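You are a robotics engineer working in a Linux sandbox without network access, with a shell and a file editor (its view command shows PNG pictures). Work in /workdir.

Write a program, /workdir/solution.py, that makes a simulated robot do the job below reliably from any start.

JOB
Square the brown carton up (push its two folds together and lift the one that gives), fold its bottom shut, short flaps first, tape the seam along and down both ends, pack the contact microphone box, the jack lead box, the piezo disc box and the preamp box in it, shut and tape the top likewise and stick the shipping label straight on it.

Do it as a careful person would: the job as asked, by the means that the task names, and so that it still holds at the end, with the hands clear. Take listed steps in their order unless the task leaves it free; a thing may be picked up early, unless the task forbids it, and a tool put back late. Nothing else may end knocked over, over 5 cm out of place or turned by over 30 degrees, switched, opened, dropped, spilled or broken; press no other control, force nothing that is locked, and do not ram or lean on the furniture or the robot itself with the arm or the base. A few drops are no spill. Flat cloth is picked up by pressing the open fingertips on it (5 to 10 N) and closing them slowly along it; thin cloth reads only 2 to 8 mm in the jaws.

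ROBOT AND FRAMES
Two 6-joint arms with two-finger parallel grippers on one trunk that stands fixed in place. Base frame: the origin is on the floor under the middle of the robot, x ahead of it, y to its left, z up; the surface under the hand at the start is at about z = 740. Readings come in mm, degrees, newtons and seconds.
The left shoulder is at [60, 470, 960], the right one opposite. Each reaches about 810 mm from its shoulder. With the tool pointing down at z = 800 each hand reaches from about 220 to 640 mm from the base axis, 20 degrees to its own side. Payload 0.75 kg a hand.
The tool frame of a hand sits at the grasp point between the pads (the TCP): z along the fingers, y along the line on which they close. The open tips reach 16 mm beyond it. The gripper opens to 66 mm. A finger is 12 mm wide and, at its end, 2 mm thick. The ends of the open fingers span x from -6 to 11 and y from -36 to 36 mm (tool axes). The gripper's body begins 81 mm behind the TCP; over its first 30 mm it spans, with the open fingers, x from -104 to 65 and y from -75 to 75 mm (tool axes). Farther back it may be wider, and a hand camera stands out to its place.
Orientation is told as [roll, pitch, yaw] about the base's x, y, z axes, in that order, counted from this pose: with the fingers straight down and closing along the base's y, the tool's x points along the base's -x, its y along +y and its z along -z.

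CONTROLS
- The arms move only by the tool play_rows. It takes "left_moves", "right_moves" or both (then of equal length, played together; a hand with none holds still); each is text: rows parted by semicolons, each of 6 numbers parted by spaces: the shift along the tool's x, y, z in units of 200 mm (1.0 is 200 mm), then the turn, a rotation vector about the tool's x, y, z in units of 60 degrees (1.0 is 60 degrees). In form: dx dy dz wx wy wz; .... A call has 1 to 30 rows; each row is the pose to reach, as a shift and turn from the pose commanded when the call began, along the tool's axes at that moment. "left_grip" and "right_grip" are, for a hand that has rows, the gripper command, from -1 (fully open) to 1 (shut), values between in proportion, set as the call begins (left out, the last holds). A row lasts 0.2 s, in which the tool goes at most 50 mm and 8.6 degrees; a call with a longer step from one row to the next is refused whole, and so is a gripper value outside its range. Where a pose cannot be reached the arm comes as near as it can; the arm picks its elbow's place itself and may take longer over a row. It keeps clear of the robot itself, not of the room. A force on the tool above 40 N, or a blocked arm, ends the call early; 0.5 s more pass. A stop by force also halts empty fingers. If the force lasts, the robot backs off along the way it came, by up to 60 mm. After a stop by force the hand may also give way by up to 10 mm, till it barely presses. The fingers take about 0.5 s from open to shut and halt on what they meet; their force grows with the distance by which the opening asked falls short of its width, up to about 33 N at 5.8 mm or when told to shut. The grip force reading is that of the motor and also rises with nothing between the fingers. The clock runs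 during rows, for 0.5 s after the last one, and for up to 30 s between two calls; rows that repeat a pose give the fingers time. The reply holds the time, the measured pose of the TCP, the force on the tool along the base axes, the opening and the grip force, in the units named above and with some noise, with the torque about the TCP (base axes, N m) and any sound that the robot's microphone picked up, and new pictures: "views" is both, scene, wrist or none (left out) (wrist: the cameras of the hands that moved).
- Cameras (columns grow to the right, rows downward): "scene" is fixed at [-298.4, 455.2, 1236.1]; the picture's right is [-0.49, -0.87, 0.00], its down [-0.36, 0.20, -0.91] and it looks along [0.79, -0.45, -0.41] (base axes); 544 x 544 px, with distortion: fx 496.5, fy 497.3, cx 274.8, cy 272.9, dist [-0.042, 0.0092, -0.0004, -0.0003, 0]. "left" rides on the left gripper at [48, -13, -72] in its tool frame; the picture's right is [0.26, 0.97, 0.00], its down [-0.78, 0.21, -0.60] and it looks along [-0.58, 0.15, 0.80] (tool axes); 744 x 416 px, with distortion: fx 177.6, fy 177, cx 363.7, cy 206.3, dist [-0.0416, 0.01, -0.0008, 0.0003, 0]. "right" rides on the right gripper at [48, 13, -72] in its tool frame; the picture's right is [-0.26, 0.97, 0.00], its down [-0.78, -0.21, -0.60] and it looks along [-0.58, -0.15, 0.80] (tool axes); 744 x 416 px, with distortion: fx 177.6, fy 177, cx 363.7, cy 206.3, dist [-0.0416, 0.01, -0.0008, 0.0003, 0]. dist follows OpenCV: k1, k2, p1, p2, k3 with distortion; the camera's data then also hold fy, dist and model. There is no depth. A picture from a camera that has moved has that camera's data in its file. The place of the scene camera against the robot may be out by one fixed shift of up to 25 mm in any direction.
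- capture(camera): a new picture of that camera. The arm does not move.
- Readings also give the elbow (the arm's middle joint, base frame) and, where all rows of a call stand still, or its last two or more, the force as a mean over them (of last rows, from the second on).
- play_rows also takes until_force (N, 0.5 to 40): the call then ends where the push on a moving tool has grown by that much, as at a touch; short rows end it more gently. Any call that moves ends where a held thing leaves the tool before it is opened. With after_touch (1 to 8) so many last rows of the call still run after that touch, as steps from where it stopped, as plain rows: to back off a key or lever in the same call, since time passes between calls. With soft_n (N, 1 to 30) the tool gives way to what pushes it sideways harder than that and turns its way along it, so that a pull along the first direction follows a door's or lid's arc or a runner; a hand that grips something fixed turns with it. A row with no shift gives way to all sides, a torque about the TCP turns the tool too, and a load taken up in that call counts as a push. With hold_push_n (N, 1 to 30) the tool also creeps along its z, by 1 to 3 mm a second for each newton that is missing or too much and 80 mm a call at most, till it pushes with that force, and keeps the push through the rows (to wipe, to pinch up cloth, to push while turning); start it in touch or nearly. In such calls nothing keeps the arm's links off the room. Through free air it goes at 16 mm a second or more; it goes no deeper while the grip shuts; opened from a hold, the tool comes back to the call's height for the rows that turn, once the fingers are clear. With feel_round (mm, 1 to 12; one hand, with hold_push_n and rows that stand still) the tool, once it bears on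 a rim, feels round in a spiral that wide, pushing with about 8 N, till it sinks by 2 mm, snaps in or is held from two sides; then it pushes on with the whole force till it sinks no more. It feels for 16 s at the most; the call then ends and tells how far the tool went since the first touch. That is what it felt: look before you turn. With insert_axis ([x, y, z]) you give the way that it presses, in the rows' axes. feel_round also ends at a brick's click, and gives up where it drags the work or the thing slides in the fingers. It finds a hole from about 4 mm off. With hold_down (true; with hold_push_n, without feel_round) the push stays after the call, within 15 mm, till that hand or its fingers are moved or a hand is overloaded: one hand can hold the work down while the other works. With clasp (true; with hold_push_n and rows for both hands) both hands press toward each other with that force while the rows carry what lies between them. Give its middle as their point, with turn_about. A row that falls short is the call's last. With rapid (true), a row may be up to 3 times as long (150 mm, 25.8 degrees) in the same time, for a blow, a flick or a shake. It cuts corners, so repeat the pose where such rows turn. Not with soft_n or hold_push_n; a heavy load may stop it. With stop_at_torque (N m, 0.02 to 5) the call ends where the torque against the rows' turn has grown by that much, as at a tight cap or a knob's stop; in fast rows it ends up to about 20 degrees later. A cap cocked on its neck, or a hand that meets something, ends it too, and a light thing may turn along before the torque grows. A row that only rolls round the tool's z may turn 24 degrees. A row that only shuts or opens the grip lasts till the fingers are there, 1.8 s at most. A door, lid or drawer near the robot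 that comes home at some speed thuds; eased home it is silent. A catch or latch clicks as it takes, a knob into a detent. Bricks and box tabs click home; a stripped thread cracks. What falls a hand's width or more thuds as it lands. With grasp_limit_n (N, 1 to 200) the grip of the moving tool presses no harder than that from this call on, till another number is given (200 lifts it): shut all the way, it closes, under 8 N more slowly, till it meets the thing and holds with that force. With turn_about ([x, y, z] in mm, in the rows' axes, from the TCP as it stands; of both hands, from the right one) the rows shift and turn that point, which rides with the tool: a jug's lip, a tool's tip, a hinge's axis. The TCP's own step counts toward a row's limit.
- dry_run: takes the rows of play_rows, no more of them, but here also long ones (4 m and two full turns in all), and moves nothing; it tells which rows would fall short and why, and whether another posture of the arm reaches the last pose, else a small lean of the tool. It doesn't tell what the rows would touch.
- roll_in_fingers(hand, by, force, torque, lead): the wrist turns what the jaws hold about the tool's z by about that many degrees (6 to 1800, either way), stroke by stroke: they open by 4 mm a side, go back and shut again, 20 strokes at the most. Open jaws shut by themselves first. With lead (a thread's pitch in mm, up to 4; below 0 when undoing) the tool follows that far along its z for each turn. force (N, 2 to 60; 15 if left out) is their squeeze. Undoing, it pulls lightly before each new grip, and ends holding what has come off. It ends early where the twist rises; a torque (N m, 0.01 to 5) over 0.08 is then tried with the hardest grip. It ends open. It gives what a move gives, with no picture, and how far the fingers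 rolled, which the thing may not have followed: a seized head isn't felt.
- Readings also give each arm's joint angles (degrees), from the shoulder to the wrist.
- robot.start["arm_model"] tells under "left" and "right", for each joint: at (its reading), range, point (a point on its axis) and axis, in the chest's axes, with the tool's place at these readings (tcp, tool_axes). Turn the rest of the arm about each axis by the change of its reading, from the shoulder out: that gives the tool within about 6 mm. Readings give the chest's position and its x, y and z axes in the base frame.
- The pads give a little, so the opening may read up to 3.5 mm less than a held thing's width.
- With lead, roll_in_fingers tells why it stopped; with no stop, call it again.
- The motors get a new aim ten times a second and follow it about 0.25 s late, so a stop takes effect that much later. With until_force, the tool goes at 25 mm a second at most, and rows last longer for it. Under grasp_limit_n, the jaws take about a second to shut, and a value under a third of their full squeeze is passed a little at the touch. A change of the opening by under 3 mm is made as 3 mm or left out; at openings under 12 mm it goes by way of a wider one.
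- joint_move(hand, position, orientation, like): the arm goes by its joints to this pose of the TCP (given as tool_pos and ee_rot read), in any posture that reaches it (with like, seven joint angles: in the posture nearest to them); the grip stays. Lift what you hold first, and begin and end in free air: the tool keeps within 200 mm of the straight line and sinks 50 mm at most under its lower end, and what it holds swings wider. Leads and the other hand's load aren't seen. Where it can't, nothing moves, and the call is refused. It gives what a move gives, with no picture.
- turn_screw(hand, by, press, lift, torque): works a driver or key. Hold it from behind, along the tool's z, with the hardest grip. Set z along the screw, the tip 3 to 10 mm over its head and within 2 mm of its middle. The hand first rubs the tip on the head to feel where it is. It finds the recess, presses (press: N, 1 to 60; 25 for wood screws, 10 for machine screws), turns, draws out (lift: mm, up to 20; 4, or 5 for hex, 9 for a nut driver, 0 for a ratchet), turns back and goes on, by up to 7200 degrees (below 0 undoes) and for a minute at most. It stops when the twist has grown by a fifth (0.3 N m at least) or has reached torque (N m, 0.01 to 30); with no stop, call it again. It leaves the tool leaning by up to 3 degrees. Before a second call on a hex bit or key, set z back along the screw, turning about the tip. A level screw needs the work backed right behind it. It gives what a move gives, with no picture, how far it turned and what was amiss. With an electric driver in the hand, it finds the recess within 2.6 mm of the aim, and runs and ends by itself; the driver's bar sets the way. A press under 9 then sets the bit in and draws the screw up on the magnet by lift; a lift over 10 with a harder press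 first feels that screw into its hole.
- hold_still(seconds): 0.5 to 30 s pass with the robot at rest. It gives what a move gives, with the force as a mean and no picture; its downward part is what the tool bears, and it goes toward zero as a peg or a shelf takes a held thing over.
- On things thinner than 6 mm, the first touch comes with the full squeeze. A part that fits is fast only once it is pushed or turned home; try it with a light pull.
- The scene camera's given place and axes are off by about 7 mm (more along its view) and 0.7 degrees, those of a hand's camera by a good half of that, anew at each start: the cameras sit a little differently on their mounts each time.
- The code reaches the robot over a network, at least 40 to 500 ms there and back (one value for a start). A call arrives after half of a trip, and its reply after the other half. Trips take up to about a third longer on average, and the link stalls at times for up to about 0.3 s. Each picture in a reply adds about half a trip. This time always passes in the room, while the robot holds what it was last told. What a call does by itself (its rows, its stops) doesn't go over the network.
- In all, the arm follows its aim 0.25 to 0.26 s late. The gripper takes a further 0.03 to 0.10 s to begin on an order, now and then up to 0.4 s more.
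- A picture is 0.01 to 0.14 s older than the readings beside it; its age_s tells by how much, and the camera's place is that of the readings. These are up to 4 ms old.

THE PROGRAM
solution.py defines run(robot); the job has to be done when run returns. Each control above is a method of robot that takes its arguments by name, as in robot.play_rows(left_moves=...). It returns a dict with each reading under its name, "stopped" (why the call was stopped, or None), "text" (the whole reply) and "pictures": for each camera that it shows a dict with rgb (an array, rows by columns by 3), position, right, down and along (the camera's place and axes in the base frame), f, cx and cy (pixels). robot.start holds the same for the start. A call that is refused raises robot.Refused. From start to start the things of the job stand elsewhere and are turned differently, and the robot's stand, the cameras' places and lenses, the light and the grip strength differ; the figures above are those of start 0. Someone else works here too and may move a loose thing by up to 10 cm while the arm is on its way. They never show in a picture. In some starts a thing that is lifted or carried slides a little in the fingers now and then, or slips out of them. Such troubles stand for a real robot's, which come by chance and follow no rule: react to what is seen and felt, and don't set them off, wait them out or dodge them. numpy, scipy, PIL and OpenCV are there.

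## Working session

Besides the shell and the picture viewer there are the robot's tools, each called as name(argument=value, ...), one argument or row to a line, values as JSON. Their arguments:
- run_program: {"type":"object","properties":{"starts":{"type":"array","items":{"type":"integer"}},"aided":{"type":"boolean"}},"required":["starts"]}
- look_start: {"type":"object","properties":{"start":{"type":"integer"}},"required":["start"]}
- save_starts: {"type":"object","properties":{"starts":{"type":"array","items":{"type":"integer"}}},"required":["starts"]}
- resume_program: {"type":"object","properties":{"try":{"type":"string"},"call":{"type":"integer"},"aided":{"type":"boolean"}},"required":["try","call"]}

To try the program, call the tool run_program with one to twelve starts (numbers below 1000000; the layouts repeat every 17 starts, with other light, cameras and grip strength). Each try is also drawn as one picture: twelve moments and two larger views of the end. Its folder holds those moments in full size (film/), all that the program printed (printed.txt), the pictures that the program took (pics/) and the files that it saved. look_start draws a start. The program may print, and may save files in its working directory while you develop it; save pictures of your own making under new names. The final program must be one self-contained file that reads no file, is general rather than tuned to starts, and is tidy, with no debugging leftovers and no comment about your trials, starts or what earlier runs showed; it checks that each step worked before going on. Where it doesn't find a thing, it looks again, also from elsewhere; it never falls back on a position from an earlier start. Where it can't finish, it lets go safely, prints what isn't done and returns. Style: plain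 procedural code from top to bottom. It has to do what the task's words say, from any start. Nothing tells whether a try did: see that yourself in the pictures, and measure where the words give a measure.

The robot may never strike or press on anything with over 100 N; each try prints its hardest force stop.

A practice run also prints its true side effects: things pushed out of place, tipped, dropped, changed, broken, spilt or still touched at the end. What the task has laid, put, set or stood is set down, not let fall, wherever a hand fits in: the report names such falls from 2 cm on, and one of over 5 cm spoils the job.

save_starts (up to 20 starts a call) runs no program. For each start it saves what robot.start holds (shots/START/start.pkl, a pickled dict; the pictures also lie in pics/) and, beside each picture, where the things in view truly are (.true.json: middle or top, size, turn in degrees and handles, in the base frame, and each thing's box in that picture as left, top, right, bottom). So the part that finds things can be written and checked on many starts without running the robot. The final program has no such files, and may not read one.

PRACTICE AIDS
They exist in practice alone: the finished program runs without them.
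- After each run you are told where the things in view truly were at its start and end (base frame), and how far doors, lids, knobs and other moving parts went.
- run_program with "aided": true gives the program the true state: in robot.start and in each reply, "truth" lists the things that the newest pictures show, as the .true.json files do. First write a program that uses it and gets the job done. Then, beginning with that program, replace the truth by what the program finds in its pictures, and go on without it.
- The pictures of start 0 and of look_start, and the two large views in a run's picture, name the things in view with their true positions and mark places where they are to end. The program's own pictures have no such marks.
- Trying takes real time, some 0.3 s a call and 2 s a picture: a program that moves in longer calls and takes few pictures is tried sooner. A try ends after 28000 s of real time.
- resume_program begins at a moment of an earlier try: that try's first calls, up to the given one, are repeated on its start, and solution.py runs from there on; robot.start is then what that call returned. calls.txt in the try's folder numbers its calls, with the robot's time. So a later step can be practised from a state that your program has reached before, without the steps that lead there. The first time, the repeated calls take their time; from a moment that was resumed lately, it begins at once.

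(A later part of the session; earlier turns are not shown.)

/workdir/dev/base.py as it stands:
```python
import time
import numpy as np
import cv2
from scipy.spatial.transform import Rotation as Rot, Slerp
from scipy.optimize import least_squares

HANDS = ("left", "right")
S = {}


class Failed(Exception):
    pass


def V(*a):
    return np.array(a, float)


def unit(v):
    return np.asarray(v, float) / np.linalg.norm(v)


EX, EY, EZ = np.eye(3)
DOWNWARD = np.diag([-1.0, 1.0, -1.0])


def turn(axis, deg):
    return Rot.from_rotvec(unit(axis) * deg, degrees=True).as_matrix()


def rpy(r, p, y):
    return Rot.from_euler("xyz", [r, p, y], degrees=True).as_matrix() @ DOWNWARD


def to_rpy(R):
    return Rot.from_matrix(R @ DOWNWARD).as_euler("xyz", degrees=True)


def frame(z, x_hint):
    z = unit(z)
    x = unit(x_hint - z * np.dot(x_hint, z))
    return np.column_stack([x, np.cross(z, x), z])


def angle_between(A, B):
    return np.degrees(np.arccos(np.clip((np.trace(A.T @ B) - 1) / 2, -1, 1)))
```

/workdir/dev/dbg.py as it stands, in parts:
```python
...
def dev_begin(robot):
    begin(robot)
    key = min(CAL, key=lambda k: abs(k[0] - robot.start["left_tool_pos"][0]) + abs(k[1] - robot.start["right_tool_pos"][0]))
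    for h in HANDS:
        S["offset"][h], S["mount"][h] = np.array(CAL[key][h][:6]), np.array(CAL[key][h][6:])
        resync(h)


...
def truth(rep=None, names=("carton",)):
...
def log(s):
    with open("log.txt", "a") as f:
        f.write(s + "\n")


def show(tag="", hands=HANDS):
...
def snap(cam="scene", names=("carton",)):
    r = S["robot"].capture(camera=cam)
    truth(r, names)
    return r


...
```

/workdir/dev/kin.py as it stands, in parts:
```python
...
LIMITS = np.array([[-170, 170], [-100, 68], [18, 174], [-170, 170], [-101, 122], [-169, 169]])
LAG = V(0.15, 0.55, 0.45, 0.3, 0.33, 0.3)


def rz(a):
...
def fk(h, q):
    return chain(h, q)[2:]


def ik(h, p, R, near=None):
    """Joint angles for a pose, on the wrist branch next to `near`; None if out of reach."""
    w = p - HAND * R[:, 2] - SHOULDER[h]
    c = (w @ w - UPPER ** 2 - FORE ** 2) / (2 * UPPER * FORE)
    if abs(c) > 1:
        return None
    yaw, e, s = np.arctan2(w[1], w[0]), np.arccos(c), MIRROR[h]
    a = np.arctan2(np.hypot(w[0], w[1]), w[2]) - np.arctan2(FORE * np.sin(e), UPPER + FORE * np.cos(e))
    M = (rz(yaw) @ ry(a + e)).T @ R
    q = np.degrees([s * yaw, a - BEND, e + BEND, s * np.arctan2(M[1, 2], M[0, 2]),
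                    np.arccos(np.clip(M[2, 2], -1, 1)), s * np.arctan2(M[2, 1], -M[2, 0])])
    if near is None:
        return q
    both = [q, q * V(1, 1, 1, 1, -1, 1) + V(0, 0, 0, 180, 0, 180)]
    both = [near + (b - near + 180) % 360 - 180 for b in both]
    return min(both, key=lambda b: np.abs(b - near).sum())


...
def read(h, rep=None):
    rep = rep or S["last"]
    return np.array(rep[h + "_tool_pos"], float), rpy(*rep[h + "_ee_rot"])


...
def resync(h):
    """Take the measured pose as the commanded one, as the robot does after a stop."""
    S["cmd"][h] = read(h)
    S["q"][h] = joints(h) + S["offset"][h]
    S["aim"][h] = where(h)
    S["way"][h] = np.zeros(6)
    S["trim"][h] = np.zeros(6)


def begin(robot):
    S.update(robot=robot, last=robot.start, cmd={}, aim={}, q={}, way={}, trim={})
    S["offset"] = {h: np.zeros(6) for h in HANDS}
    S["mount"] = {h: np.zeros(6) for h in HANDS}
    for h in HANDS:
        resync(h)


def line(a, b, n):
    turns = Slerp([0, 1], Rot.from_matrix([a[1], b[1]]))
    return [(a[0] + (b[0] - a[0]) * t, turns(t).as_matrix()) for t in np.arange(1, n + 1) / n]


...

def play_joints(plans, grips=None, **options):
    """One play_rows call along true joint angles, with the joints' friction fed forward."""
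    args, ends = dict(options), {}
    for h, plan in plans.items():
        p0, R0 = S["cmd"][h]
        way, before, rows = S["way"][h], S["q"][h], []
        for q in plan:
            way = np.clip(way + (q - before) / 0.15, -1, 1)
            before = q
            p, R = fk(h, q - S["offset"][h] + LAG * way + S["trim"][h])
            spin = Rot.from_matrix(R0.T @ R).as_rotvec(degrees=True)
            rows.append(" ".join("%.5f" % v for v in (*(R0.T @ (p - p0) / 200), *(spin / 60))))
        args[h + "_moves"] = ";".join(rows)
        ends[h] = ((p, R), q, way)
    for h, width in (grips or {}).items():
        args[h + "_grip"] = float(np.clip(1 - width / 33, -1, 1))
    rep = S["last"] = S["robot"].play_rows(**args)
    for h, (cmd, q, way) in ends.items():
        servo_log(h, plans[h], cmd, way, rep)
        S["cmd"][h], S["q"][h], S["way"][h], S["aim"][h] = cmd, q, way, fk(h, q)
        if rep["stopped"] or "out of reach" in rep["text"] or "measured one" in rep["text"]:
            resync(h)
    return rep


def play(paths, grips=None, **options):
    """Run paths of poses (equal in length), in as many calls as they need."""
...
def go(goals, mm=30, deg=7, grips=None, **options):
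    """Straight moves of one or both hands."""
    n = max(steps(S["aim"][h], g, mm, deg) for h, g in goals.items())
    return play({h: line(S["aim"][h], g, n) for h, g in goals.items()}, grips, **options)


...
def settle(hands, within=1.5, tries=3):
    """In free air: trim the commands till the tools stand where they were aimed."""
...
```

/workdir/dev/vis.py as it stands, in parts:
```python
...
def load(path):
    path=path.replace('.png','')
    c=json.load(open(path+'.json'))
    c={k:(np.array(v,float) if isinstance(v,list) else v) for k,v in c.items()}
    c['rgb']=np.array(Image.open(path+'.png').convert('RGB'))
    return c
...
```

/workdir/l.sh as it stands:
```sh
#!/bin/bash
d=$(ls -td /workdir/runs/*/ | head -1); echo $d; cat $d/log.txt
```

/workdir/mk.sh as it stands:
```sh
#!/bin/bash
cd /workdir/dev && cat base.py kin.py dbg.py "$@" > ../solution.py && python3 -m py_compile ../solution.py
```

```bash
cd /workdir && cat dev/dbg.py dev/e3.py dev/vis.py dev/mont.py; ls runs; nproc; free -g
```

```text
CAL = {(370.7, 288.6): {"left": [-0.92, 0.06, -0.16, 3.3, -0.44, 0.44, 0.04, -0.5, 0.06, 2.69, -4.17, -2.72], "right": [0.92, 0.75, -0.79, -3.36, 1.86, 5.05, 0.25, -0.14, 0.11, -2.94, -3.35, -0.2]},
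       (360.3, 351.8): {"left": [0.52, 0.16, 0.2, -1.24, -1.22, 0.21, -0.21, -0.05, -0.06, 4.76, 1.75, 4.13], "right": [-0.32, -0.15, 0.32, 0.52, 0.41, -3.79, 0.24, 0.03, 0, 0.91, -1.01, 2.35]}}


def dev_begin(robot):
    begin(robot)
    key = min(CAL, key=lambda k: abs(k[0] - robot.start["left_tool_pos"][0]) + abs(k[1] - robot.start["right_tool_pos"][0]))
    for h in HANDS:
        S["offset"][h], S["mount"][h] = np.array(CAL[key][h][:6]), np.array(CAL[key][h][6:])
        resync(h)


def save_state():
    import pickle
    pickle.dump({k: v for k, v in S.items() if k not in ("robot", "last")}, open("state_%07.1f.pkl" % S["last"]["time_s"], "wb"))


def load_state(robot, run):
    import pickle, glob
    begin(robot)
    files = glob.glob("/workdir/runs/%s/state_*.pkl" % run)
    f = min(files, key=lambda f: abs(float(f.split("_")[-1][:-4]) - robot.start["time_s"]))
    print("state", f, "time", robot.start["time_s"])
    S.update(pickle.load(open(f, "rb")))


def truth(rep=None, names=("carton",)):
    rep = rep or S["last"]
    out = []
    for t in rep.get("truth", []):
        if any(n in t["name"] for n in names) and "leaflet" not in t["name"] and "inside" not in t["name"]:
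            n = t["name"].replace("brown carton ", "").replace(" flap", "")
            if "now" in t:
                out.append("%s=%.0f" % ("".join(w[0] for w in n.replace("back", "K").split()), t["now"]))
            else:
                out.append("%s %s yaw %s tilt %s" % (n, [int(v) for v in t.get("centre")], t.get("yaw"), t.get("tilt")))
    log("   truth: " + " ".join(sorted(out)))


def log(s):
    with open("log.txt", "a") as f:
        f.write(s + "\n")


def show(tag="", hands=HANDS):
    r = S["last"]
    s = "%s t=%.1f %s" % (tag, r["time_s"], (r["stopped"] or "")[:70])
    for h in hands:
        p, R = where(h)
        s += " | %s %s off %s F %s w %.1f" % (h[0], np.round(p).astype(int).tolist(), np.round(p - S["aim"][h][0]).astype(int).tolist(), np.round(r[h + "_ft_force"]).astype(int).tolist(), r[h + "_grip_width"])
    log(s.replace(", ", ","))
    save_state()


def snap(cam="scene", names=("carton",)):
    r = S["robot"].capture(camera=cam)
    truth(r, names)
    return r


def servo_log(h, plan, cmd, way, rep):
    import json
    qc = ik(h, *cmd, joints(h, rep))
    with open("servo.jsonl", "a") as f:
        f.write(json.dumps(dict(h=h, t=rep["time_s"], n=len(plan), q0=S["q"][h].tolist(), q1=plan[-1].tolist(), qp=(plan[-2] if len(plan) > 1 else S["q"][h]).tolist(), qc=None if qc is None else qc.tolist(), qm=joints(h, rep).tolist(), way=way.tolist(), F=rep[h + "_ft_force"], M=rep[h + "_wrist_torque"], stop=rep["stopped"])) + "\n")
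def run(robot):
    dev_begin(robot)
    X, YL = 475, 190
    XR = 448
    RL = frame(V(0, -0.15, -1), V(0, 1, 0))
    RR = frame(V(0, 0.3, -1), V(0, -1, 0))
    def tip(p, R): return (p - 16 * R[:, 2], R)
    YR = YL - 360
    go({"left": tip(V(X, YL + 16, 820), RL), "right": tip(V(XR, YR - 18, 820), RR)}, grips={"left": 40, "right": 20}); show("above")
    go({"left": tip(V(X, YL + 16, 755), RL), "right": tip(V(XR, YR - 18, 755), RR)}, mm=15); show("down")
    go({"left": tip(V(X, YL + 16, 738), RL), "right": tip(V(XR, YR - 18, 738), RR)}, mm=5); show("table")
    for d in (12, 22, 32):
        go({"left": tip(V(X, YL + 16 - d, 738), RL), "right": tip(V(XR, YR - 18 + d, 738), RR)}, mm=4); show("in%d" % d)
    snap("left"); snap("right")
    hy = YL - 210
    def at(a):
        a = np.radians(a)
        Rr = frame(V(0, 0.3 + 0.5 * a, -1), V(0, -1, 0))
        r = 140
        return tip(V(XR, hy - r * np.cos(a), 738 + r * np.sin(a)), Rr)
    for a0, a1 in [(0, 20), (20, 50), (50, 90)]:
        play({"right": [at(a) for a in np.linspace(a0, a1, 9)[1:]]}, views="both"); show("a%d" % a1); truth()
    p, R = S["aim"]["right"]
    go({"right": (p + V(0, -80, 40), R)}, views="both"); show("off"); truth()
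    robot.hold_still(seconds=5); snap()
import json, numpy as np, cv2
from PIL import Image
def load(path):
    path=path.replace('.png','')
    c=json.load(open(path+'.json'))
    c={k:(np.array(v,float) if isinstance(v,list) else v) for k,v in c.items()}
    c['rgb']=np.array(Image.open(path+'.png').convert('RGB'))
    return c
def proj(c,P):
    d=np.asarray(P,float)-c['position']
    z=d@c['along']; z=np.where(z>1,z,1e-3)
    x=d@c['right']/z; y=d@c['down']/z
    k1,k2,p1,p2,k3=c['dist']; r2=np.minimum(x*x+y*y,20); f=1+k1*r2+k2*r2*r2
    return np.stack([c['cx']+c['f']*(x*f+2*p1*x*y+p2*(r2+2*x*x)), c['cy']+c['fy']*(y*f+p1*(r2+2*y*y)+2*p2*x*y)],-1)
def ray(c,uv):
    uv=np.asarray(uv,float).reshape(-1,1,2)
    K=np.array([[c['f'],0,c['cx']],[0,c['fy'],c['cy']],[0,0,1]])
    n=cv2.undistortPointsIter(uv,K,c['dist'],None,None,(3,50,1e-8)).reshape(-1,2)
    return n[:,:1]*c['right']+n[:,1:]*c['down']+c['along']
def onz(c,uv,z):
    r=ray(c,uv); return c['position']+r*((z-c['position'][2])/r[:,2])[:,None]
def top(c,z,x0,x1,y0,y1,s=2,grid=50):
    xs=x1-np.arange(int((x1-x0)*s))/s; ys=y1-np.arange(int((y1-y0)*s))/s
    X,Y=np.meshgrid(xs,ys,indexing='ij')
    uv=proj(c,np.stack([X,Y,X*0+z],-1)).astype(np.float32)
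    im=cv2.remap(c['rgb'],uv[...,0],uv[...,1],cv2.INTER_CUBIC)
    if grid:
        for x in range(int(np.ceil(x0/grid))*grid,int(x1),grid):
            r=int((x1-x)*s); im[r:r+1,::4]=(0,255,255); cv2.putText(im,str(x),(2,r-2),0,0.4,(0,255,255),1)
        for y in range(int(np.ceil(y0/grid))*grid,int(y1),grid):
            r=int((y1-y)*s); im[::4,r:r+1]=(0,255,255); cv2.putText(im,str(y),(r+2,12),0,0.4,(0,255,255),1)
    return im
import sys
from PIL import Image, ImageDraw
def mont(files, cols=2, scale=1.0, out='/workdir/v/m.png'):
    ims=[]
    for f in files:
        crop=None
        if '@' in f:
            f,c=f.split('@'); crop=tuple(int(v) for v in c.split(','))
        im=Image.open(f).convert('RGB')
        if crop: im=im.crop(crop)
        im=im.resize((int(im.width*scale),int(im.height*scale)),Image.LANCZOS)
        ImageDraw.Draw(im).text((3,3),f.split('/')[-1],fill=(255,0,255))
        ims.append(im)
    w=max(i.width for i in ims); h=max(i.height for i in ims)
    rows=(len(ims)+cols-1)//cols
    M=Image.new('RGB',(w*min(cols,len(ims)),h*rows))
    for k,i in enumerate(ims): M.paste(i,(w*(k%cols),h*(k//cols)))
    M.save(out)
if __name__=='__main__':
    mont(sys.argv[3:],int(sys.argv[1]),float(sys.argv[2]))
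002_start2
003_start2
004_start2
005_start3
006_start2
006_start3
007_start3
008_start2
2
               total        used        free      shared  buff/cache   available
Mem:               3           0           3           0           0           3
Swap:              0           0           0
```

View /workdir/start0/pics/000_scene.png

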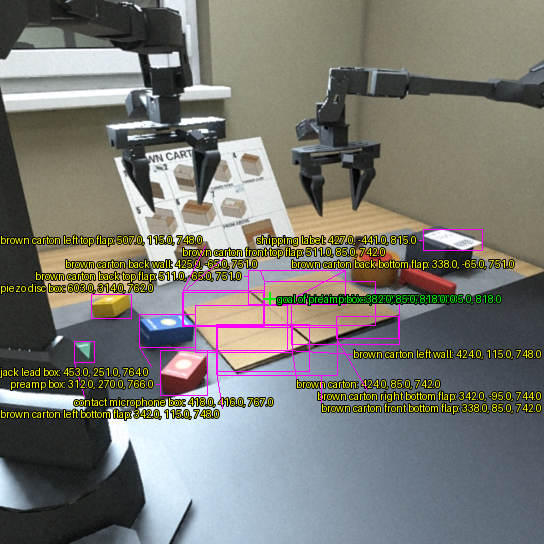

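View /workdir/runs/008_start2/film.png

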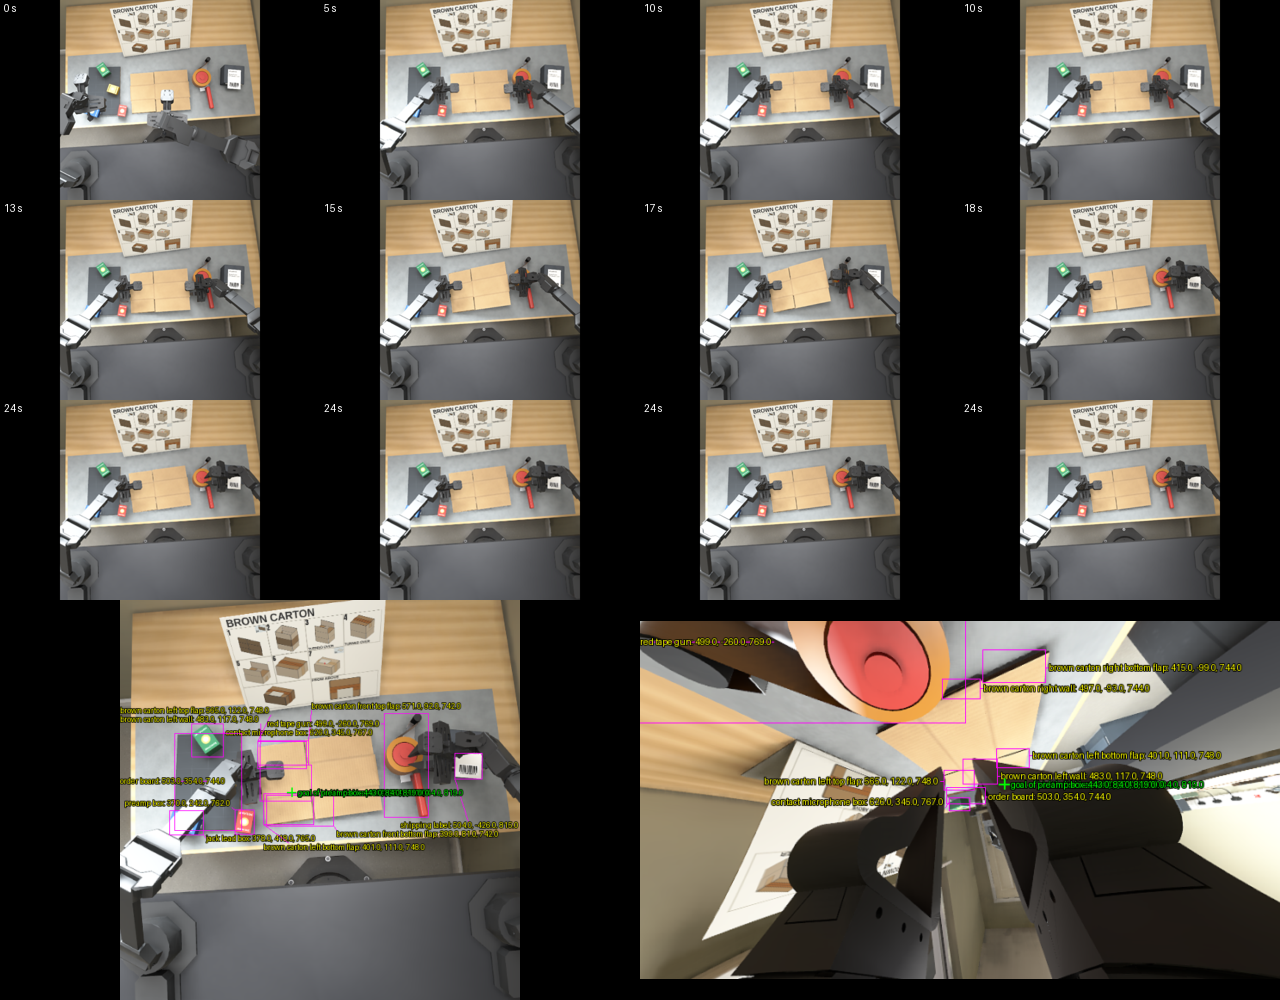

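```bash
cd /workdir && cat runs/008_start2/log.txt; ls runs/008_start2/pics | head -50; cat runs/008_start2/calls.txt | cut -c1-150; python3 -c "
import json
for t in json.load(open('shots/2/pics/000_scene.true.json')): print(t)
" 2>&1 | cut -c1-420 || ls shots/2/pics
```

```text
above t=3.5  | l [476,209,834] off [1,1,-1] F [-6,4,1] w 40.0 | r [449,-190,835] off [1,3,-1] F [-6,-4,2] w 19.7
down t=5.1  | l [476,210,769] off [1,1,-1] F [1,0,3] w 40.0 | r [446,-191,768] off [-2,2,-2] F [0,0,3] w 19.7
table t=6.5  | l [476,210,756] off [1,2,2] F [-4,3,10] w 39.4 | r [446,-186,757] off [-2,6,3] F [-6,-1,12] w 19.4
in12 t=7.9  | l [480,208,755] off [5,12,2] F [-12,10,10] w 39.4 | r [447,-183,756] off [-1,-2,2] F [-14,-11,14] w 18.6
in22 t=9.1  | l [485,202,756] off [10,16,2] F [-8,10,9] w 39.7 | r [451,-180,756] off [3,-9,3] F [-13,-13,15] w 18.6
in32 t=10.3  | l [487,197,755] off [12,20,1] F [-10,14,10] w 39.4 | r [455,-176,756] off [7,-16,3] F [-13,-15,14] w 18.9
   truth: Kb=0 Kt=0 Kw=178 brown carton [475, 88, 742] yaw -90.0 tilt 0 fb=0 ft=0 lb=0 lt=0 lw=2
   truth: Kb=0 Kw=178 brown carton [475, 88, 742] yaw -90.0 tilt 0 lb=0 lt=0 lw=2 rb=-0 rt=-0 rw=2
a20 t=12.8  | l [488,197,755] off [13,21,1] F [-5,11,12] w 39.2 | r [452,-175,790] off [4,-17,-10] F [8,-4,-5] w 19.7
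   truth: Kb=0 Kw=178 brown carton [474, 89, 752] yaw -91.0 tilt 6 lb=0 lt=0 lw=2 rb=-0 rt=-0 rw=2
a50 t=15.1  | l [489,197,756] off [14,21,2] F [-4,11,12] w 39.4 | r [476,-165,850] off [28,-46,-8] F [-2,-22,1] w 20.0
   truth: Kw=178 brown carton [482, 92, 770] yaw -87.0 tilt 16 ft=0 lb=0 lt=0 lw=2 rb=-0 rt=-0 rw=2
a90 t=16.6 stopped in row 4 (right hand): the arm was blocked (hand on something  | l [489,198,755] off [14,21,2] F [-2,2,3] w 40.0 | r [493,-162,868] off [0,0,0] F [4,0,0] w 19.7
   truth: Kb=0 Kw=178 brown carton [488, 93, 775] yaw -84.0 tilt 19 ft=0 lb=0 lt=0 lw=2 rb=-0 rt=-0 rw=2
off t=17.9  | l [488,198,755] off [13,21,2] F [-2,1,0] w 40.0 | r [491,-241,902] off [-2,1,-6] F [9,2,-3] w 19.7
   truth: brown carton [485, 87, 742] yaw -86.0 tilt 0 fb=-0 ft=0 lb=0 lt=0 lw=2 rb=0 rw=2
   truth: brown carton [485, 87, 742] yaw -86.0 tilt 0 fb=-0 ft=0 lb=0 lt=0 lw=2 rb=0 rw=2
000_left.json
000_left.png
000_right.json
000_right.png
000_scene.json
000_scene.png
009_left.json
009_left.png
010_right.json
010_right.png
011_right.json
011_right.png
011_scene.json
011_scene.png
012_right.json
012_right.png
012_scene.json
012_scene.png
013_right.json
013_right.png
013_scene.json
013_scene.png
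014_right.json
014_right.png
014_scene.json
014_scene.png
017_scene.json
017_scene.png
1 3.5 s play_rows
2 5.1 s play_rows
3 6.5 s play_rows
4 7.9 s play_rows
5 9.1 s play_rows
6 10.3 s play_rows
7 10.4 s capture
8 10.6 s capture
9 12.8 s play_rows
10 15.1 s play_rows
11 16.6 s play_rows
12 17.9 s play_rows
13 23.7 s hold_still
14 23.8 s capture
time_s
things
```

```bash
cd /workdir && python3 -c "
import json
for t in json.load(open('shots/2/pics/000_scene.true.json'))['things']: print(json.dumps(t)[:700])
"; ls shots/2/pics; python3 dev/mont.py 1 3 shots/2/pics/000_scene.png@140,0,380,160
```

```text
{"name": "contact microphone box", "centre": [626.0, 345.0, 767.0], "size": [52.0, 78.0, 36.0], "yaw": 122.0, "tilt": 0, "foot_top_z": [749.0, 785.0], "box": [97, 168, 140, 213]}
{"name": "brown carton inside", "top": [432.0, 85.0, 818.0], "size": [198.0, 138.0], "yaw": -90.0}
{"name": "jack lead box", "centre": [378.0, 418.0, 765.0], "size": [50.0, 84.0, 32.0], "yaw": 158.0, "tilt": 0, "foot_top_z": [749.0, 781.0], "box": [65, 298, 111, 319]}
{"name": "piezo disc box", "centre": [503.0, 290.0, 763.0], "size": [48.0, 62.0, 28.0], "yaw": -22.0, "tilt": 0, "foot_top_z": [749.0, 777.0], "box": [127, 228, 163, 259]}
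{"name": "preamp box", "centre": [370.0, 242.0, 762.0], "size": [46.0, 66.0, 34.0], "yaw": 78.0, "tilt": 12, "foot_top_z": [740.0, 785.0], "box": [156, 285, 182, 318]}
{"name": "shipping label", "centre": [504.0, -426.0, 815.0], "size": [76.0, 114.0, 0.0], "yaw": -98.0, "tilt": 0, "foot_top_z": [814.0, 816.0], "box": [455, 188, 492, 243]}
{"name": "brown carton back bottom flap", "centre": [388.0, -65.0, 751.0], "handles": [[358.0, -99.0, 751.0]], "moves": "turns", "axis": [0.0, -1.0, 0.0], "pivot": [426.0, -65.0, 751.0], "now": 0.0, "shut_open": [90.0, 0.0], "box": [261, 265, 356, 305]}
{"name": "brown carton front bottom flap", "centre": [388.0, 85.0, 742.0], "handles": [[358.0, 119.0, 742.0]], "moves": "turns", "axis": [0.0, 1.0, 0.0], "pivot": [426.0, 85.0, 742.0], "now": 0.0, "shut_open": [90.0, 0.0], "box": [196, 271, 270, 309]}
{"name": "brown carton left bottom flap", "centre": [392.0, 115.0, 748.0], "handles": [[362.0, 91.0, 749.0]], "moves": "turns", "axis": [0.0, -1.0, 0.03], "pivot": [430.0, 115.0, 748.0], "now": 0.0, "shut_open": [90.0, 0.0], "box": [194, 269, 261, 307]}
{"name": "order board", "centre": [503.0, 354.0, 744.0], "size": [200.0, 300.0, 9.0], "yaw": -93.0, "tilt": 0, "foot_top_z": [740.0, 749.0], "box": [73, 181, 165, 314]}
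{"name": "brown carton back wall", "centre": [475.0, -65.0, 751.0], "moves": "turns", "axis": [-1.0, 0.0, 0.0], "pivot": [475.0, -170.0, 749.0], "now": 178.0, "shut_open": [90.0, 0.0], "box": [256, 221, 354, 271]}
{"name": "brown carton left wall", "centre": [475.0, 115.0, 748.0], "moves": "turns", "axis": [-1.0, 0.0, 0.0], "pivot": [475.0, 40.0, 749.0], "now": 2.0, "shut_open": [90.0, 0.0], "box": [191, 229, 259, 274]}
{"name": "brown carton left top flap", "centre": [557.0, 115.0, 748.0], "handles": [[587.0, 115.0, 748.0]], "moves": "turns", "axis": [0.0, 1.0, -0.03], "pivot": [519.0, 115.0, 748.0], "now": 0.0, "shut_open": [90.0, 0.0], "box": [191, 197, 256, 235]}
{"name": "brown carton back top flap", "centre": [561.0, -65.0, 751.0], "handles": [[591.0, -65.0, 751.0]], "moves": "turns", "axis": [0.0, 1.0, 0.0], "pivot": [523.0, -65.0, 751.0], "now": 0.0, "shut_open": [90.0, 0.0], "box": [256, 189, 348, 228]}
{"name": "brown carton front top flap", "centre": [561.0, 85.0, 742.0], "handles": [[591.0, 85.0, 742.0]], "moves": "turns", "axis": [0.0, -1.0, 0.0], "pivot": [523.0, 85.0, 742.0], "now": 0.0, "shut_open": [90.0, 0.0], "box": [191, 196, 258, 229]}
{"name": "red tape gun", "centre": [498.0, -258.0, 769.0], "size": [307.0, 125.0, 58.0], "yaw": 6.0, "tilt": 0, "foot_top_z": [740.0, 798.0], "handles": [[407.0, -284.0, 769.0]], "box": [358, 155, 418, 296]}
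000_left.json
000_left.png
000_left.true.json
000_right.json
000_right.png
000_right.true.json
000_scene.json
000_scene.png
000_scene.true.json
```

View /workdir/v/m.png

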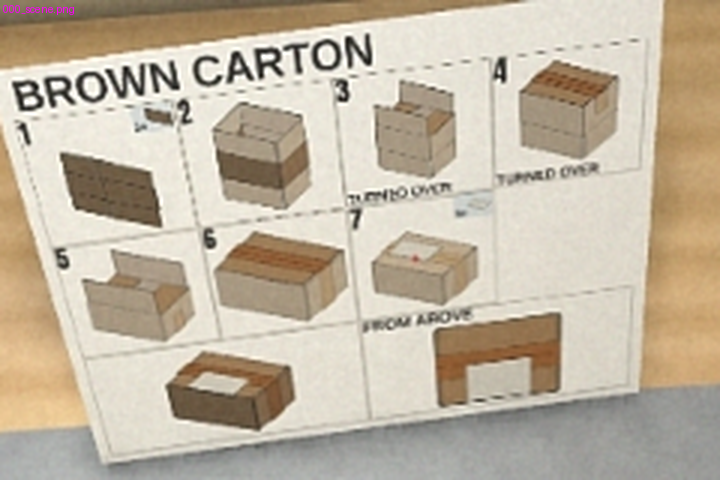

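```bash
cd /workdir && cat > dev/e5.py <<'EOF'
def tip(p, R): return (p - 16 * R[:, 2], R)

def run(robot):
    dev_begin(robot)
    X, YL = 455, 190
    RL = frame(V(0.15, 0.0, -1), V(1, 0, 0) * -1)
    RR = frame(V(0, 0.45, -1), V(0, -1, 0))
    YR = YL - 360
    go({"left": tip(V(X, YL + 18, 820), RL), "right": tip(V(X, YR - 12, 820), RR)}, grips={"left": 0, "right": 0}); show("above")
    go({"left": tip(V(X, YL + 18, 755), RL), "right": tip(V(X, YR - 12, 755), RR)}, mm=15); show("down")
    go({"left": tip(V(X, YL + 18, 740), RL), "right": tip(V(X, YR - 12, 741), RR)}, mm=5); show("table")
    snap("left"); snap("right")
    for f in (15, 30, 30):
        r = play_joints({h: [S["q"][h]] * 10 for h in HANDS}, clasp=True, hold_push_n=f, views="both")
        log(r["text"][:400].replace("\n", " ")); show("clasp%d" % f); truth()
        for h in HANDS: resync(h)
    for k in range(3):
        p, R = S["aim"]["right"]
        r = play({"left": [S["aim"]["left"]] * 10, "right": line((p, R), (p + V(0, 0, 15), R), 10)}, clasp=True, hold_push_n=30, views="both")
        show("up%d" % k); truth()
        for h in HANDS: resync(h)
EOF
./mk.sh e5.py
```

```text
(no output)
```

run_program(
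  starts=[2],
  aided=true,
)

```text
start 2: the program ran to its end; ended at 20 s after 11 calls; force stops 1, the hardest at 40 N; side effects: pk carton right is still touched; pk carton left is still touched; picture: runs/009_start2/film.png
truly, at the start (base frame, mm): contact microphone box middle [626.0, 345.0, 767.0], turned 122.0 degrees; brown carton inside top [432.0, 85.0, 818.0], turned -90.0 degrees; jack lead box middle [378.0, 418.0, 765.0], turned 158.0 degrees; piezo disc box middle [503.0, 290.0, 763.0], turned -22.0 degrees; preamp box middle [370.0, 242.0, 762.0], turned 78.0 degrees; shipping label middle [504.0, -426.0, 815.0], turned -98.0 degrees; brown carton back bottom flap middle [388.0, -65.0, 751.0], turned to 0.0 degrees (shut 90.0, open 0.0); brown carton front bottom flap middle [388.0, 85.0, 742.0], turned to 0.0 degrees (shut 90.0, open 0.0); brown carton left bottom flap middle [392.0, 115.0, 748.0], turned to 0.0 degrees (shut 90.0, open 0.0); order board middle [503.0, 354.0, 744.0], turned -93.0 degrees; brown carton back wall middle [475.0, -65.0, 751.0], turned to 178.0 degrees (shut 90.0, open 0.0); brown carton left wall middle [475.0, 115.0, 748.0], turned to 2.0 degrees (shut 90.0, open 0.0); brown carton left top flap middle [557.0, 115.0, 748.0], turned to 0.0 degrees (shut 90.0, open 0.0); brown carton back top flap middle [561.0, -65.0, 751.0], turned to 0.0 degrees (shut 90.0, open 0.0); brown carton front top flap middle [561.0, 85.0, 742.0], turned to 0.0 degrees (shut 90.0, open 0.0); red tape gun middle [498.0, -258.0, 769.0], turned 6.0 degrees
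truly, at the end (base frame, mm): brown carton middle [551.0, 88.0, 746.0], turned -88.0 degrees; contact microphone box middle [626.0, 345.0, 767.0], turned 122.0 degrees; brown carton inside top [509.0, 90.0, 823.0], turned -88.0 degrees; jack lead box middle [378.0, 418.0, 765.0], turned 158.0 degrees; piezo disc box middle [503.0, 290.0, 763.0], turned -22.0 degrees; preamp box middle [369.0, 241.0, 762.0], turned 78.0 degrees; shipping label middle [504.0, -426.0, 815.0], turned -98.0 degrees; brown carton left wall middle [550.0, 119.0, 751.0], turned to 2.0 degrees (shut 90.0, open 0.0); brown carton right wall middle [556.0, -92.0, 757.0], turned to 2.0 degrees (shut 90.0, open 0.0); red tape gun middle [520.0, -267.0, 769.0], turned -2.0 degrees; brown carton left bottom flap middle [467.0, 116.0, 751.0], turned to 0.0 degrees (shut 90.0, open 0.0); brown carton right bottom flap middle [474.0, -94.0, 757.0], turned to -0.0 degrees (shut 90.0, open 0.0); brown carton back wall middle [555.0, -61.0, 762.0], turned to 178.0 degrees (shut 90.0, open 0.0); brown carton front bottom flap middle [464.0, 86.0, 746.0], turned to 0.0 degrees (shut 90.0, open 0.0); brown carton left top flap middle [632.0, 121.0, 751.0], turned to 0.0 degrees (shut 90.0, open 0.0); brown carton back bottom flap middle [469.0, -64.0, 762.0], turned to 0.0 degrees (shut 90.0, open 0.0)
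truly, parts that move: brown carton back bottom flap turns from 90 (shut) to 0 (open) degrees: 0 at the start, 0 to 0 on the way, 0 at the end; brown carton front bottom flap turns from 90 (shut) to 0 (open) degrees: 0 at the start, 0 to 0 on the way, 0 at the end; brown carton left bottom flap turns from 90 (shut) to 0 (open) degrees: 0 at the start, 0 to 0 on the way, 0 at the end; brown carton back wall turns from 90 (shut) to 0 (open) degrees: 178 at the start, 178 to 178 on the way, 178 at the end; brown carton left wall turns from 90 (shut) to 0 (open) degrees: 2 at the start, 2 to 2 on the way, 2 at the end; brown carton left top flap turns from 90 (shut) to 0 (open) degrees: 0 at the start, 0 to 0 on the way, 0 at the end; brown carton back top flap turns from 90 (shut) to 0 (open) degrees: 0 at the start, 0 to 0 on the way, 0 at the end; brown carton front top flap turns from 90 (shut) to 0 (open) degrees: 0 at the start, 0 to 0 on the way, 0 at the end
```

```bash
cd /workdir && ./l.sh
```

```text
/workdir/runs/009_start2/
above t=3.4  | l [453,209,835] off [1,1,-1] F [-5,5,1] w 0.0 | r [454,-186,834] off [-1,2,-1] F [-7,-3,1] w 0.0
down t=5.1  | l [451,208,769] off [-1,0,-1] F [0,0,3] w 0.0 | r [453,-186,768] off [-2,2,-2] F [1,0,3] w 0.0
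table t=6.5  | l [451,208,755] off [-2,0,-1] F [-5,1,9] w 0.0 | r [454,-187,756] off [-1,2,1] F [-6,-4,10] w 0.0
   truth: Kb=0 Kt=0 Kw=178 brown carton [475, 85, 742] yaw -90.0 tilt 0 fb=0 lb=0 lt=0 lw=2
   truth: Kb=0 Kw=178 brown carton [475, 85, 742] yaw -90.0 tilt 0 fb=0 lb=0 lw=2 rb=-0 rt=-0 rw=2
time_s: 9.4 left_tool_pos: [455.7, 202.2, 755.9] left_ee_rot: [4.1, -8.4, -3.5] left_ft_force: [-15.7, 17.8, 17.7] left_mean force: [-14.22, 14.28, 16.86] left_wrist_torque: [-0.08, 0.1, -0.13] left_grip_width: 0.0 left_gripper_force: 25.6 left_joint angles: [37.4, 39.6, 0.0, 92.2, -11.6, 44.1, 42.2] left_elbow: [248.2, 326.0, 1153.0] right_tool_pos: [468.2, -171.4, 762.6] right_ee_rot: [-2.8, -26
clasp15 t=9.4  | l [457,201,755] off [4,-7,-1] F [-16,18,18] w 0.0 | r [460,-170,756] off [5,19,1] F [-11,-9,12] w 0.0
   truth: Kw=178 brown carton [475, 95, 743] yaw -90.0 tilt 0 fb=0 lb=0 lt=0 lw=2 rb=-0 rt=-0 rw=2
time_s: 10.8 left_tool_pos: [457.4, 205.0, 756.5] left_ee_rot: [5.1, -7.3, -3.3] left_ft_force: [-0.2, 0.7, 3.7] left_mean force: [-19.99, 21.84, 22.58] left_wrist_torque: [0.23, 0.16, -0.02] left_grip_width: 0.0 left_gripper_force: 0.0 left_joint angles: [37.2, 40.2, 0.0, 90.7, -11.5, 46.4, 41.8] left_elbow: [250.9, 325.1, 1151.0] right_tool_pos: [470.6, -171.5, 763.2] right_ee_rot: [-1.9, -26.4,
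clasp30 t=10.8 stopped in row 3 (left hand): the force on the tool passed its limit a | l [458,203,756] off [0,0,0] F [0,1,4] w 0.0 | r [462,-170,757] off [0,0,0] F [3,0,1] w 0.0
   truth: Kw=178 brown carton [477, 96, 742] yaw -90.0 tilt 0 fb=0 lb=0 lt=0 lw=2 rb=-0 rt=-0 rw=2
time_s: 13.6 left_tool_pos: [485.8, 202.1, 756.9] left_ee_rot: [7.9, -6.9, -1.0] left_ft_force: [-13.9, 28.9, 12.3] left_mean force: [-10.38, 20.26, 7.82] left_wrist_torque: [-0.04, -0.1, -0.31] left_grip_width: 0.0 left_gripper_force: 0.0 left_joint angles: [36.3, 45.3, 0.0, 80.5, -12.9, 54.0, 43.3] left_elbow: [266.0, 318.9, 1128.9] right_tool_pos: [502.2, -169.9, 763.1] right_ee_rot: [-2.7, -25
clasp30 t=13.6  | l [486,201,755] off [27,-3,-1] F [-14,29,12] w 0.0 | r [495,-169,757] off [32,2,0] F [-12,-26,14] w 0.0
   truth: Kw=178 brown carton [506, 95, 742] yaw -89.0 tilt 0 fb=0 lb=0 lt=0 lw=2 rb=-0 rt=-0 rw=2
up0 t=15.4 stopped in row 6 (right hand): the arm was blocked (hand on something  | l [493,198,756] off [0,0,0] F [-2,1,3] w 0.0 | r [501,-172,756] off [0,0,0] F [5,0,1] w 0.0
   truth: Kw=178 brown carton [513, 93, 742] yaw -89.0 tilt 0 fb=0 lb=0 lt=0 lw=2 rb=-0 rt=-0 rw=2
up1 t=18.3  | l [522,194,756] off [29,-4,0] F [-14,26,7] w 0.0 | r [532,-174,767] off [31,-2,-5] F [-9,-23,3] w 0.0
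   truth: Kb=0 Kw=178 brown carton [543, 90, 745] yaw -88.0 tilt 2 fb=0 lb=0 lt=0 lw=2 rb=-0 rw=2
up2 t=19.8 stopped in row 4 (right hand): the arm was blocked (hand on something  | l [529,194,756] off [0,0,0] F [9,-6,1] w 0.0 | r [540,-176,771] off [0,0,0] F [6,2,-1] w 0.0
   truth: Kb=0 Kw=178 brown carton [551, 88, 746] yaw -88.0 tilt 2 fb=0 lb=0 lt=0 lw=2 rb=-0 rw=2
```

```bash
cd /workdir && ls runs/009_start2/pics/*.png | head -12; python3 dev/mont.py 2 3.2 runs/009_start2/pics/004_left.png@260,60,480,260 runs/009_start2/pics/005_right.png@260,60,480,260
```

```text
runs/009_start2/pics/000_left.png
runs/009_start2/pics/000_right.png
runs/009_start2/pics/000_scene.png
runs/009_start2/pics/005_left.png
runs/009_start2/pics/006_right.png
runs/009_start2/pics/007_left.png
runs/009_start2/pics/007_right.png
runs/009_start2/pics/007_scene.png
runs/009_start2/pics/008_left.png
runs/009_start2/pics/008_right.png
runs/009_start2/pics/008_scene.png
runs/009_start2/pics/009_left.pngTraceback (most recent call last):
  File "/workdir/dev/mont.py", line 20, in <module>
    mont(sys.argv[3:],int(sys.argv[1]),float(sys.argv[2]))
    ~~~~^^^^^^^^^^^^^^^^^^^^^^^^^^^^^^^^^^^^^^^^^^^^^^^^^^
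  File "/workdir/dev/mont.py", line 9, in mont
    im=Image.open(f).convert('RGB')
       ~~~~~~~~~~^^^
    fp = builtins.open(filename, "rb")
FileNotFoundError: [Errno 2] No such file or directory: 'runs/009_start2/pics/004_left.png'
```

```bash
cd /workdir && python3 dev/mont.py 2 3.2 runs/009_start2/pics/005_left.png@260,60,480,260 runs/009_start2/pics/006_right.png@260,60,480,260
```

```text
(no output)
```

View /workdir/v/m.png

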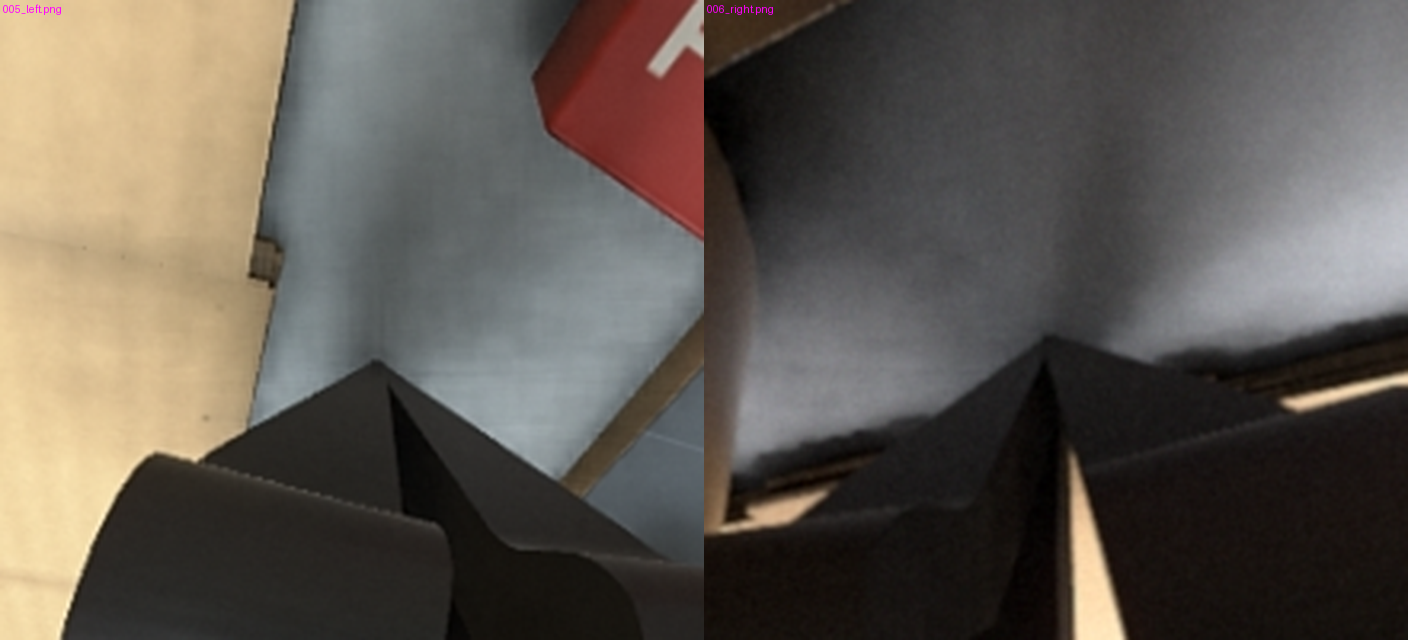

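```bash
cd /workdir && cat dev/a7.py | head -40; cat > dev/a8.py <<'EOF'
import sys, json, glob, numpy as np
sys.path.insert(0,'/workdir/dev')
exec(open('/workdir/dev/base.py').read()+open('/workdir/dev/kin.py').read())
def jac(h,q):
    p,R=fk(h,q); J=np.zeros((6,6))
    for i in range(6):
        d=np.zeros(6); d[i]=0.01
        p2,R2=fk(h,q+d)
        J[:3,i]=(p2-p)/1000/np.radians(0.01); J[3:,i]=Rot.from_matrix(R2@R.T).as_rotvec()/np.radians(0.01)
    return J
for h in HANDS:
    E=[];T=[]
    for f in sys.argv[1:]:
        for l in open(f):
            d=json.loads(l)
            if d['h']!=h or d['stop'] or d['qc'] is None: continue
            qm=np.array(d['qm']); e=np.array(d['qc'])-qm
            T.append(-jac(h,qm).T@np.r_[d['F'],d['M']]); E.append(e)
    E=np.array(E);T=np.array(T)
    print(h,len(E))
    for j in range(6):
        A=np.c_[E[:,j],np.ones(len(E))]; k=np.linalg.lstsq(A,T[:,j],rcond=None)[0]
        print(j,np.round(k,3),'res',np.round(np.std(A@k-T[:,j]),3),'range',np.round([E[:,j].min(),E[:,j].max()],2))
EOF
python3 dev/a8.py runs/008_start2/servo.jsonl; python3 dev/a8.py runs/007_start3/servo.jsonl; grep -n "blocked" runs/009_start2/log.txt | head -3; ls runs/009_start2
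```

```text
from lib import *
import json,sys
np.set_printoptions(precision=1,suppress=True,linewidth=200)
def jac(h,q):
    p,R=fk(h,q); J=np.zeros((6,6))
    for j in range(6):
        d=np.zeros(6); d[j]=.01; p2,R2=fk(h,q+d)
        J[:3,j]=(p2-p)/1000/np.radians(.01); J[3:,j]=Rot.from_matrix(R2@R.T).as_rotvec()/np.radians(.01)
    return J
if __name__=='__main__':
  for l in open(sys.argv[1]):
    d=json.loads(l)
    if d['qc'] is None: continue
    qm=V(*d['qm']); tau=jac(d['h'],qm).T@np.r_[d['F'],d['M']]
    print(d['h'][0],d['t'],'e',qm-V(*d['qc']),'tau',tau,'F',d['F'],'M',d['M'])
left 6
0 [1.065 0.128] res 0.252 range [-0.02  2.63]
1 [ 4.514 -0.488] res 0.977 range [0.21 0.75]
2 [ 3.299 -2.011] res 0.605 range [-0.42  0.82]
3 [ 2.291 -0.283] res 0.248 range [0.21 0.49]
4 [-0.935 -2.214] res 0.912 range [-0.99 -0.25]
5 [0.6   0.213] res 0.094 range [-0.65 -0.32]
right 9
0 [1.319 0.139] res 0.751 range [-0.62  6.01]
1 [2.111 1.34 ] res 0.801 range [-1.48  1.07]
2 [ 3.434 -0.59 ] res 0.824 range [-0.88  0.65]
3 [0.817 0.896] res 0.538 range [-1.27  1.89]
4 [4.169 0.867] res 1.161 range [-0.73  0.12]
5 [ 0.171 -0.05 ] res 0.151 range [-0.77  1.2 ]
15:up0 t=15.4 stopped in row 6 (right hand): the arm was blocked (hand on something  | l [493,198,756] off [0,0,0] F [-2,1,3] w 0.0 | r [501,-172,756] off [0,0,0] F [5,0,1] w 0.0
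19:up2 t=19.8 stopped in row 4 (right hand): the arm was blocked (hand on something  | l [529,194,756] off [0,0,0] F [9,-6,1] w 0.0 | r [540,-176,771] off [0,0,0] F [6,2,-1] w 0.0
calls.txt
film
film.png
log.txt
pics
printed.txt
servo.jsonl
solution.py
state_00003.4.pkl
state_00005.1.pkl
state_00006.5.pkl
state_00009.4.pkl
state_00010.8.pkl
state_00013.6.pkl
state_00015.4.pkl
state_00018.3.pkl
state_00019.8.pklTraceback (most recent call last):
  File "/workdir/dev/a8.py", line 14, in <module>
    for l in open(f):
             ~~~~^^^
FileNotFoundError: [Errno 2] No such file or directory: 'runs/007_start3/servo.jsonl'
```

```bash
cd /workdir && python3 - <<'EOF'
s=open('dev/kin.py').read()
s=s.replace('''LAG = V(0.15, 0.55, 0.45, 0.3, 0.33, 0.3)
''','''LAG = V(0.15, 0.55, 0.45, 0.3, 0.33, 0.3)
STIFFNESS = V(1.25, 4.0, 3.4, 1.3, 1.0, 0.3)
''')
s=s.replace('''def ik(h, p, R, near=None):''','''def jacobian(h, q):
    """The TCP's shift (m) per radian of each joint."""
    p = fk(h, q)[0]
    return np.column_stack([(fk(h, q + d)[0] - p) / 1000 / np.radians(0.01) for d in np.eye(6) * 0.01])


def ik(h, p, R, near=None):''')
s=s.replace('''    S["trim"][h] = np.zeros(6)

''','''    S["trim"][h] = np.zeros(6)
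    S["push"][h] = np.zeros(3)

''',1)
s=s.replace("way={}, trim={})","way={}, trim={}, push={})")
s=s.replace('''def play_joints(plans, grips=None, **options):
    """One play_rows call along true joint angles, with the joints' friction fed forward."""''','''def play_joints(plans, grips=None, push=None, **options):
    """One play_rows call along true joint angles, with the joints' friction and the wanted pushes (N) fed forward."""''')
s=s.replace('''        for q in plan:
            way = np.clip(way + (q - before) / 0.15, -1, 1)
            before = q
            p, R = fk(h, q - S["offset"][h] + LAG * way + S["trim"][h])
''','''        f0 = S["push"][h]
        f1 = S["push"][h] = (push or {}).get(h, f0)
        for i, q in enumerate(plan):
            way = np.clip(way + (q - before) / 0.15, -1, 1)
            before = q
            force = f0 + (f1 - f0) * (i + 1) / len(plan)
            lead = jacobian(h, q).T @ force / STIFFNESS if force.any() else 0
            p, R = fk(h, q - S["offset"][h] + LAG * way + S["trim"][h] + lead)
''')
open('dev/kin.py','w').write(s)
EOF
cat > dev/e5.py <<'EOF'
def edge(p, R): return (p - R @ V(-6, 0, 16), R)

def run(robot):
    dev_begin(robot)
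    X, YL = 442, 190
    RL = frame(V(0, -0.4, -1), V(0, 1, 0))
    RR = frame(V(0, 0.35, -1), V(0, -1, 0))
    YR = YL - 360
    def both(dl, zl, dr, zr): return {"left": edge(V(X, YL + dl, zl), RL), "right": edge(V(X, YR - dr, zr), RR)}
    go(both(12, 820, 12, 820), grips={"left": 0, "right": 0}); show("above")
    go(both(12, 756, 12, 756), mm=15); show("down")
    go(both(12, 743.5, 12, 748), mm=4); settle(HANDS, 0.8); show("table")
    go(both(2, 743.5, 2, 748), mm=2); show("in")
    for f in (10, 20, 28):
        go(both(2, 743.5, 2, 748), push={"left": V(0, -f, 0), "right": V(0, f, 0)}); 
        play_joints({h: [S["q"][h]] * 3 for h in HANDS}); show("push%d" % f)
    snap("left"); snap("right")
    for z in (755, 765, 780):
        go(both(2, 743.5, 2, z), mm=2, views="scene"); show("up%d" % z); truth()
EOF
./mk.sh e5.py
```

```text
(no output)
```

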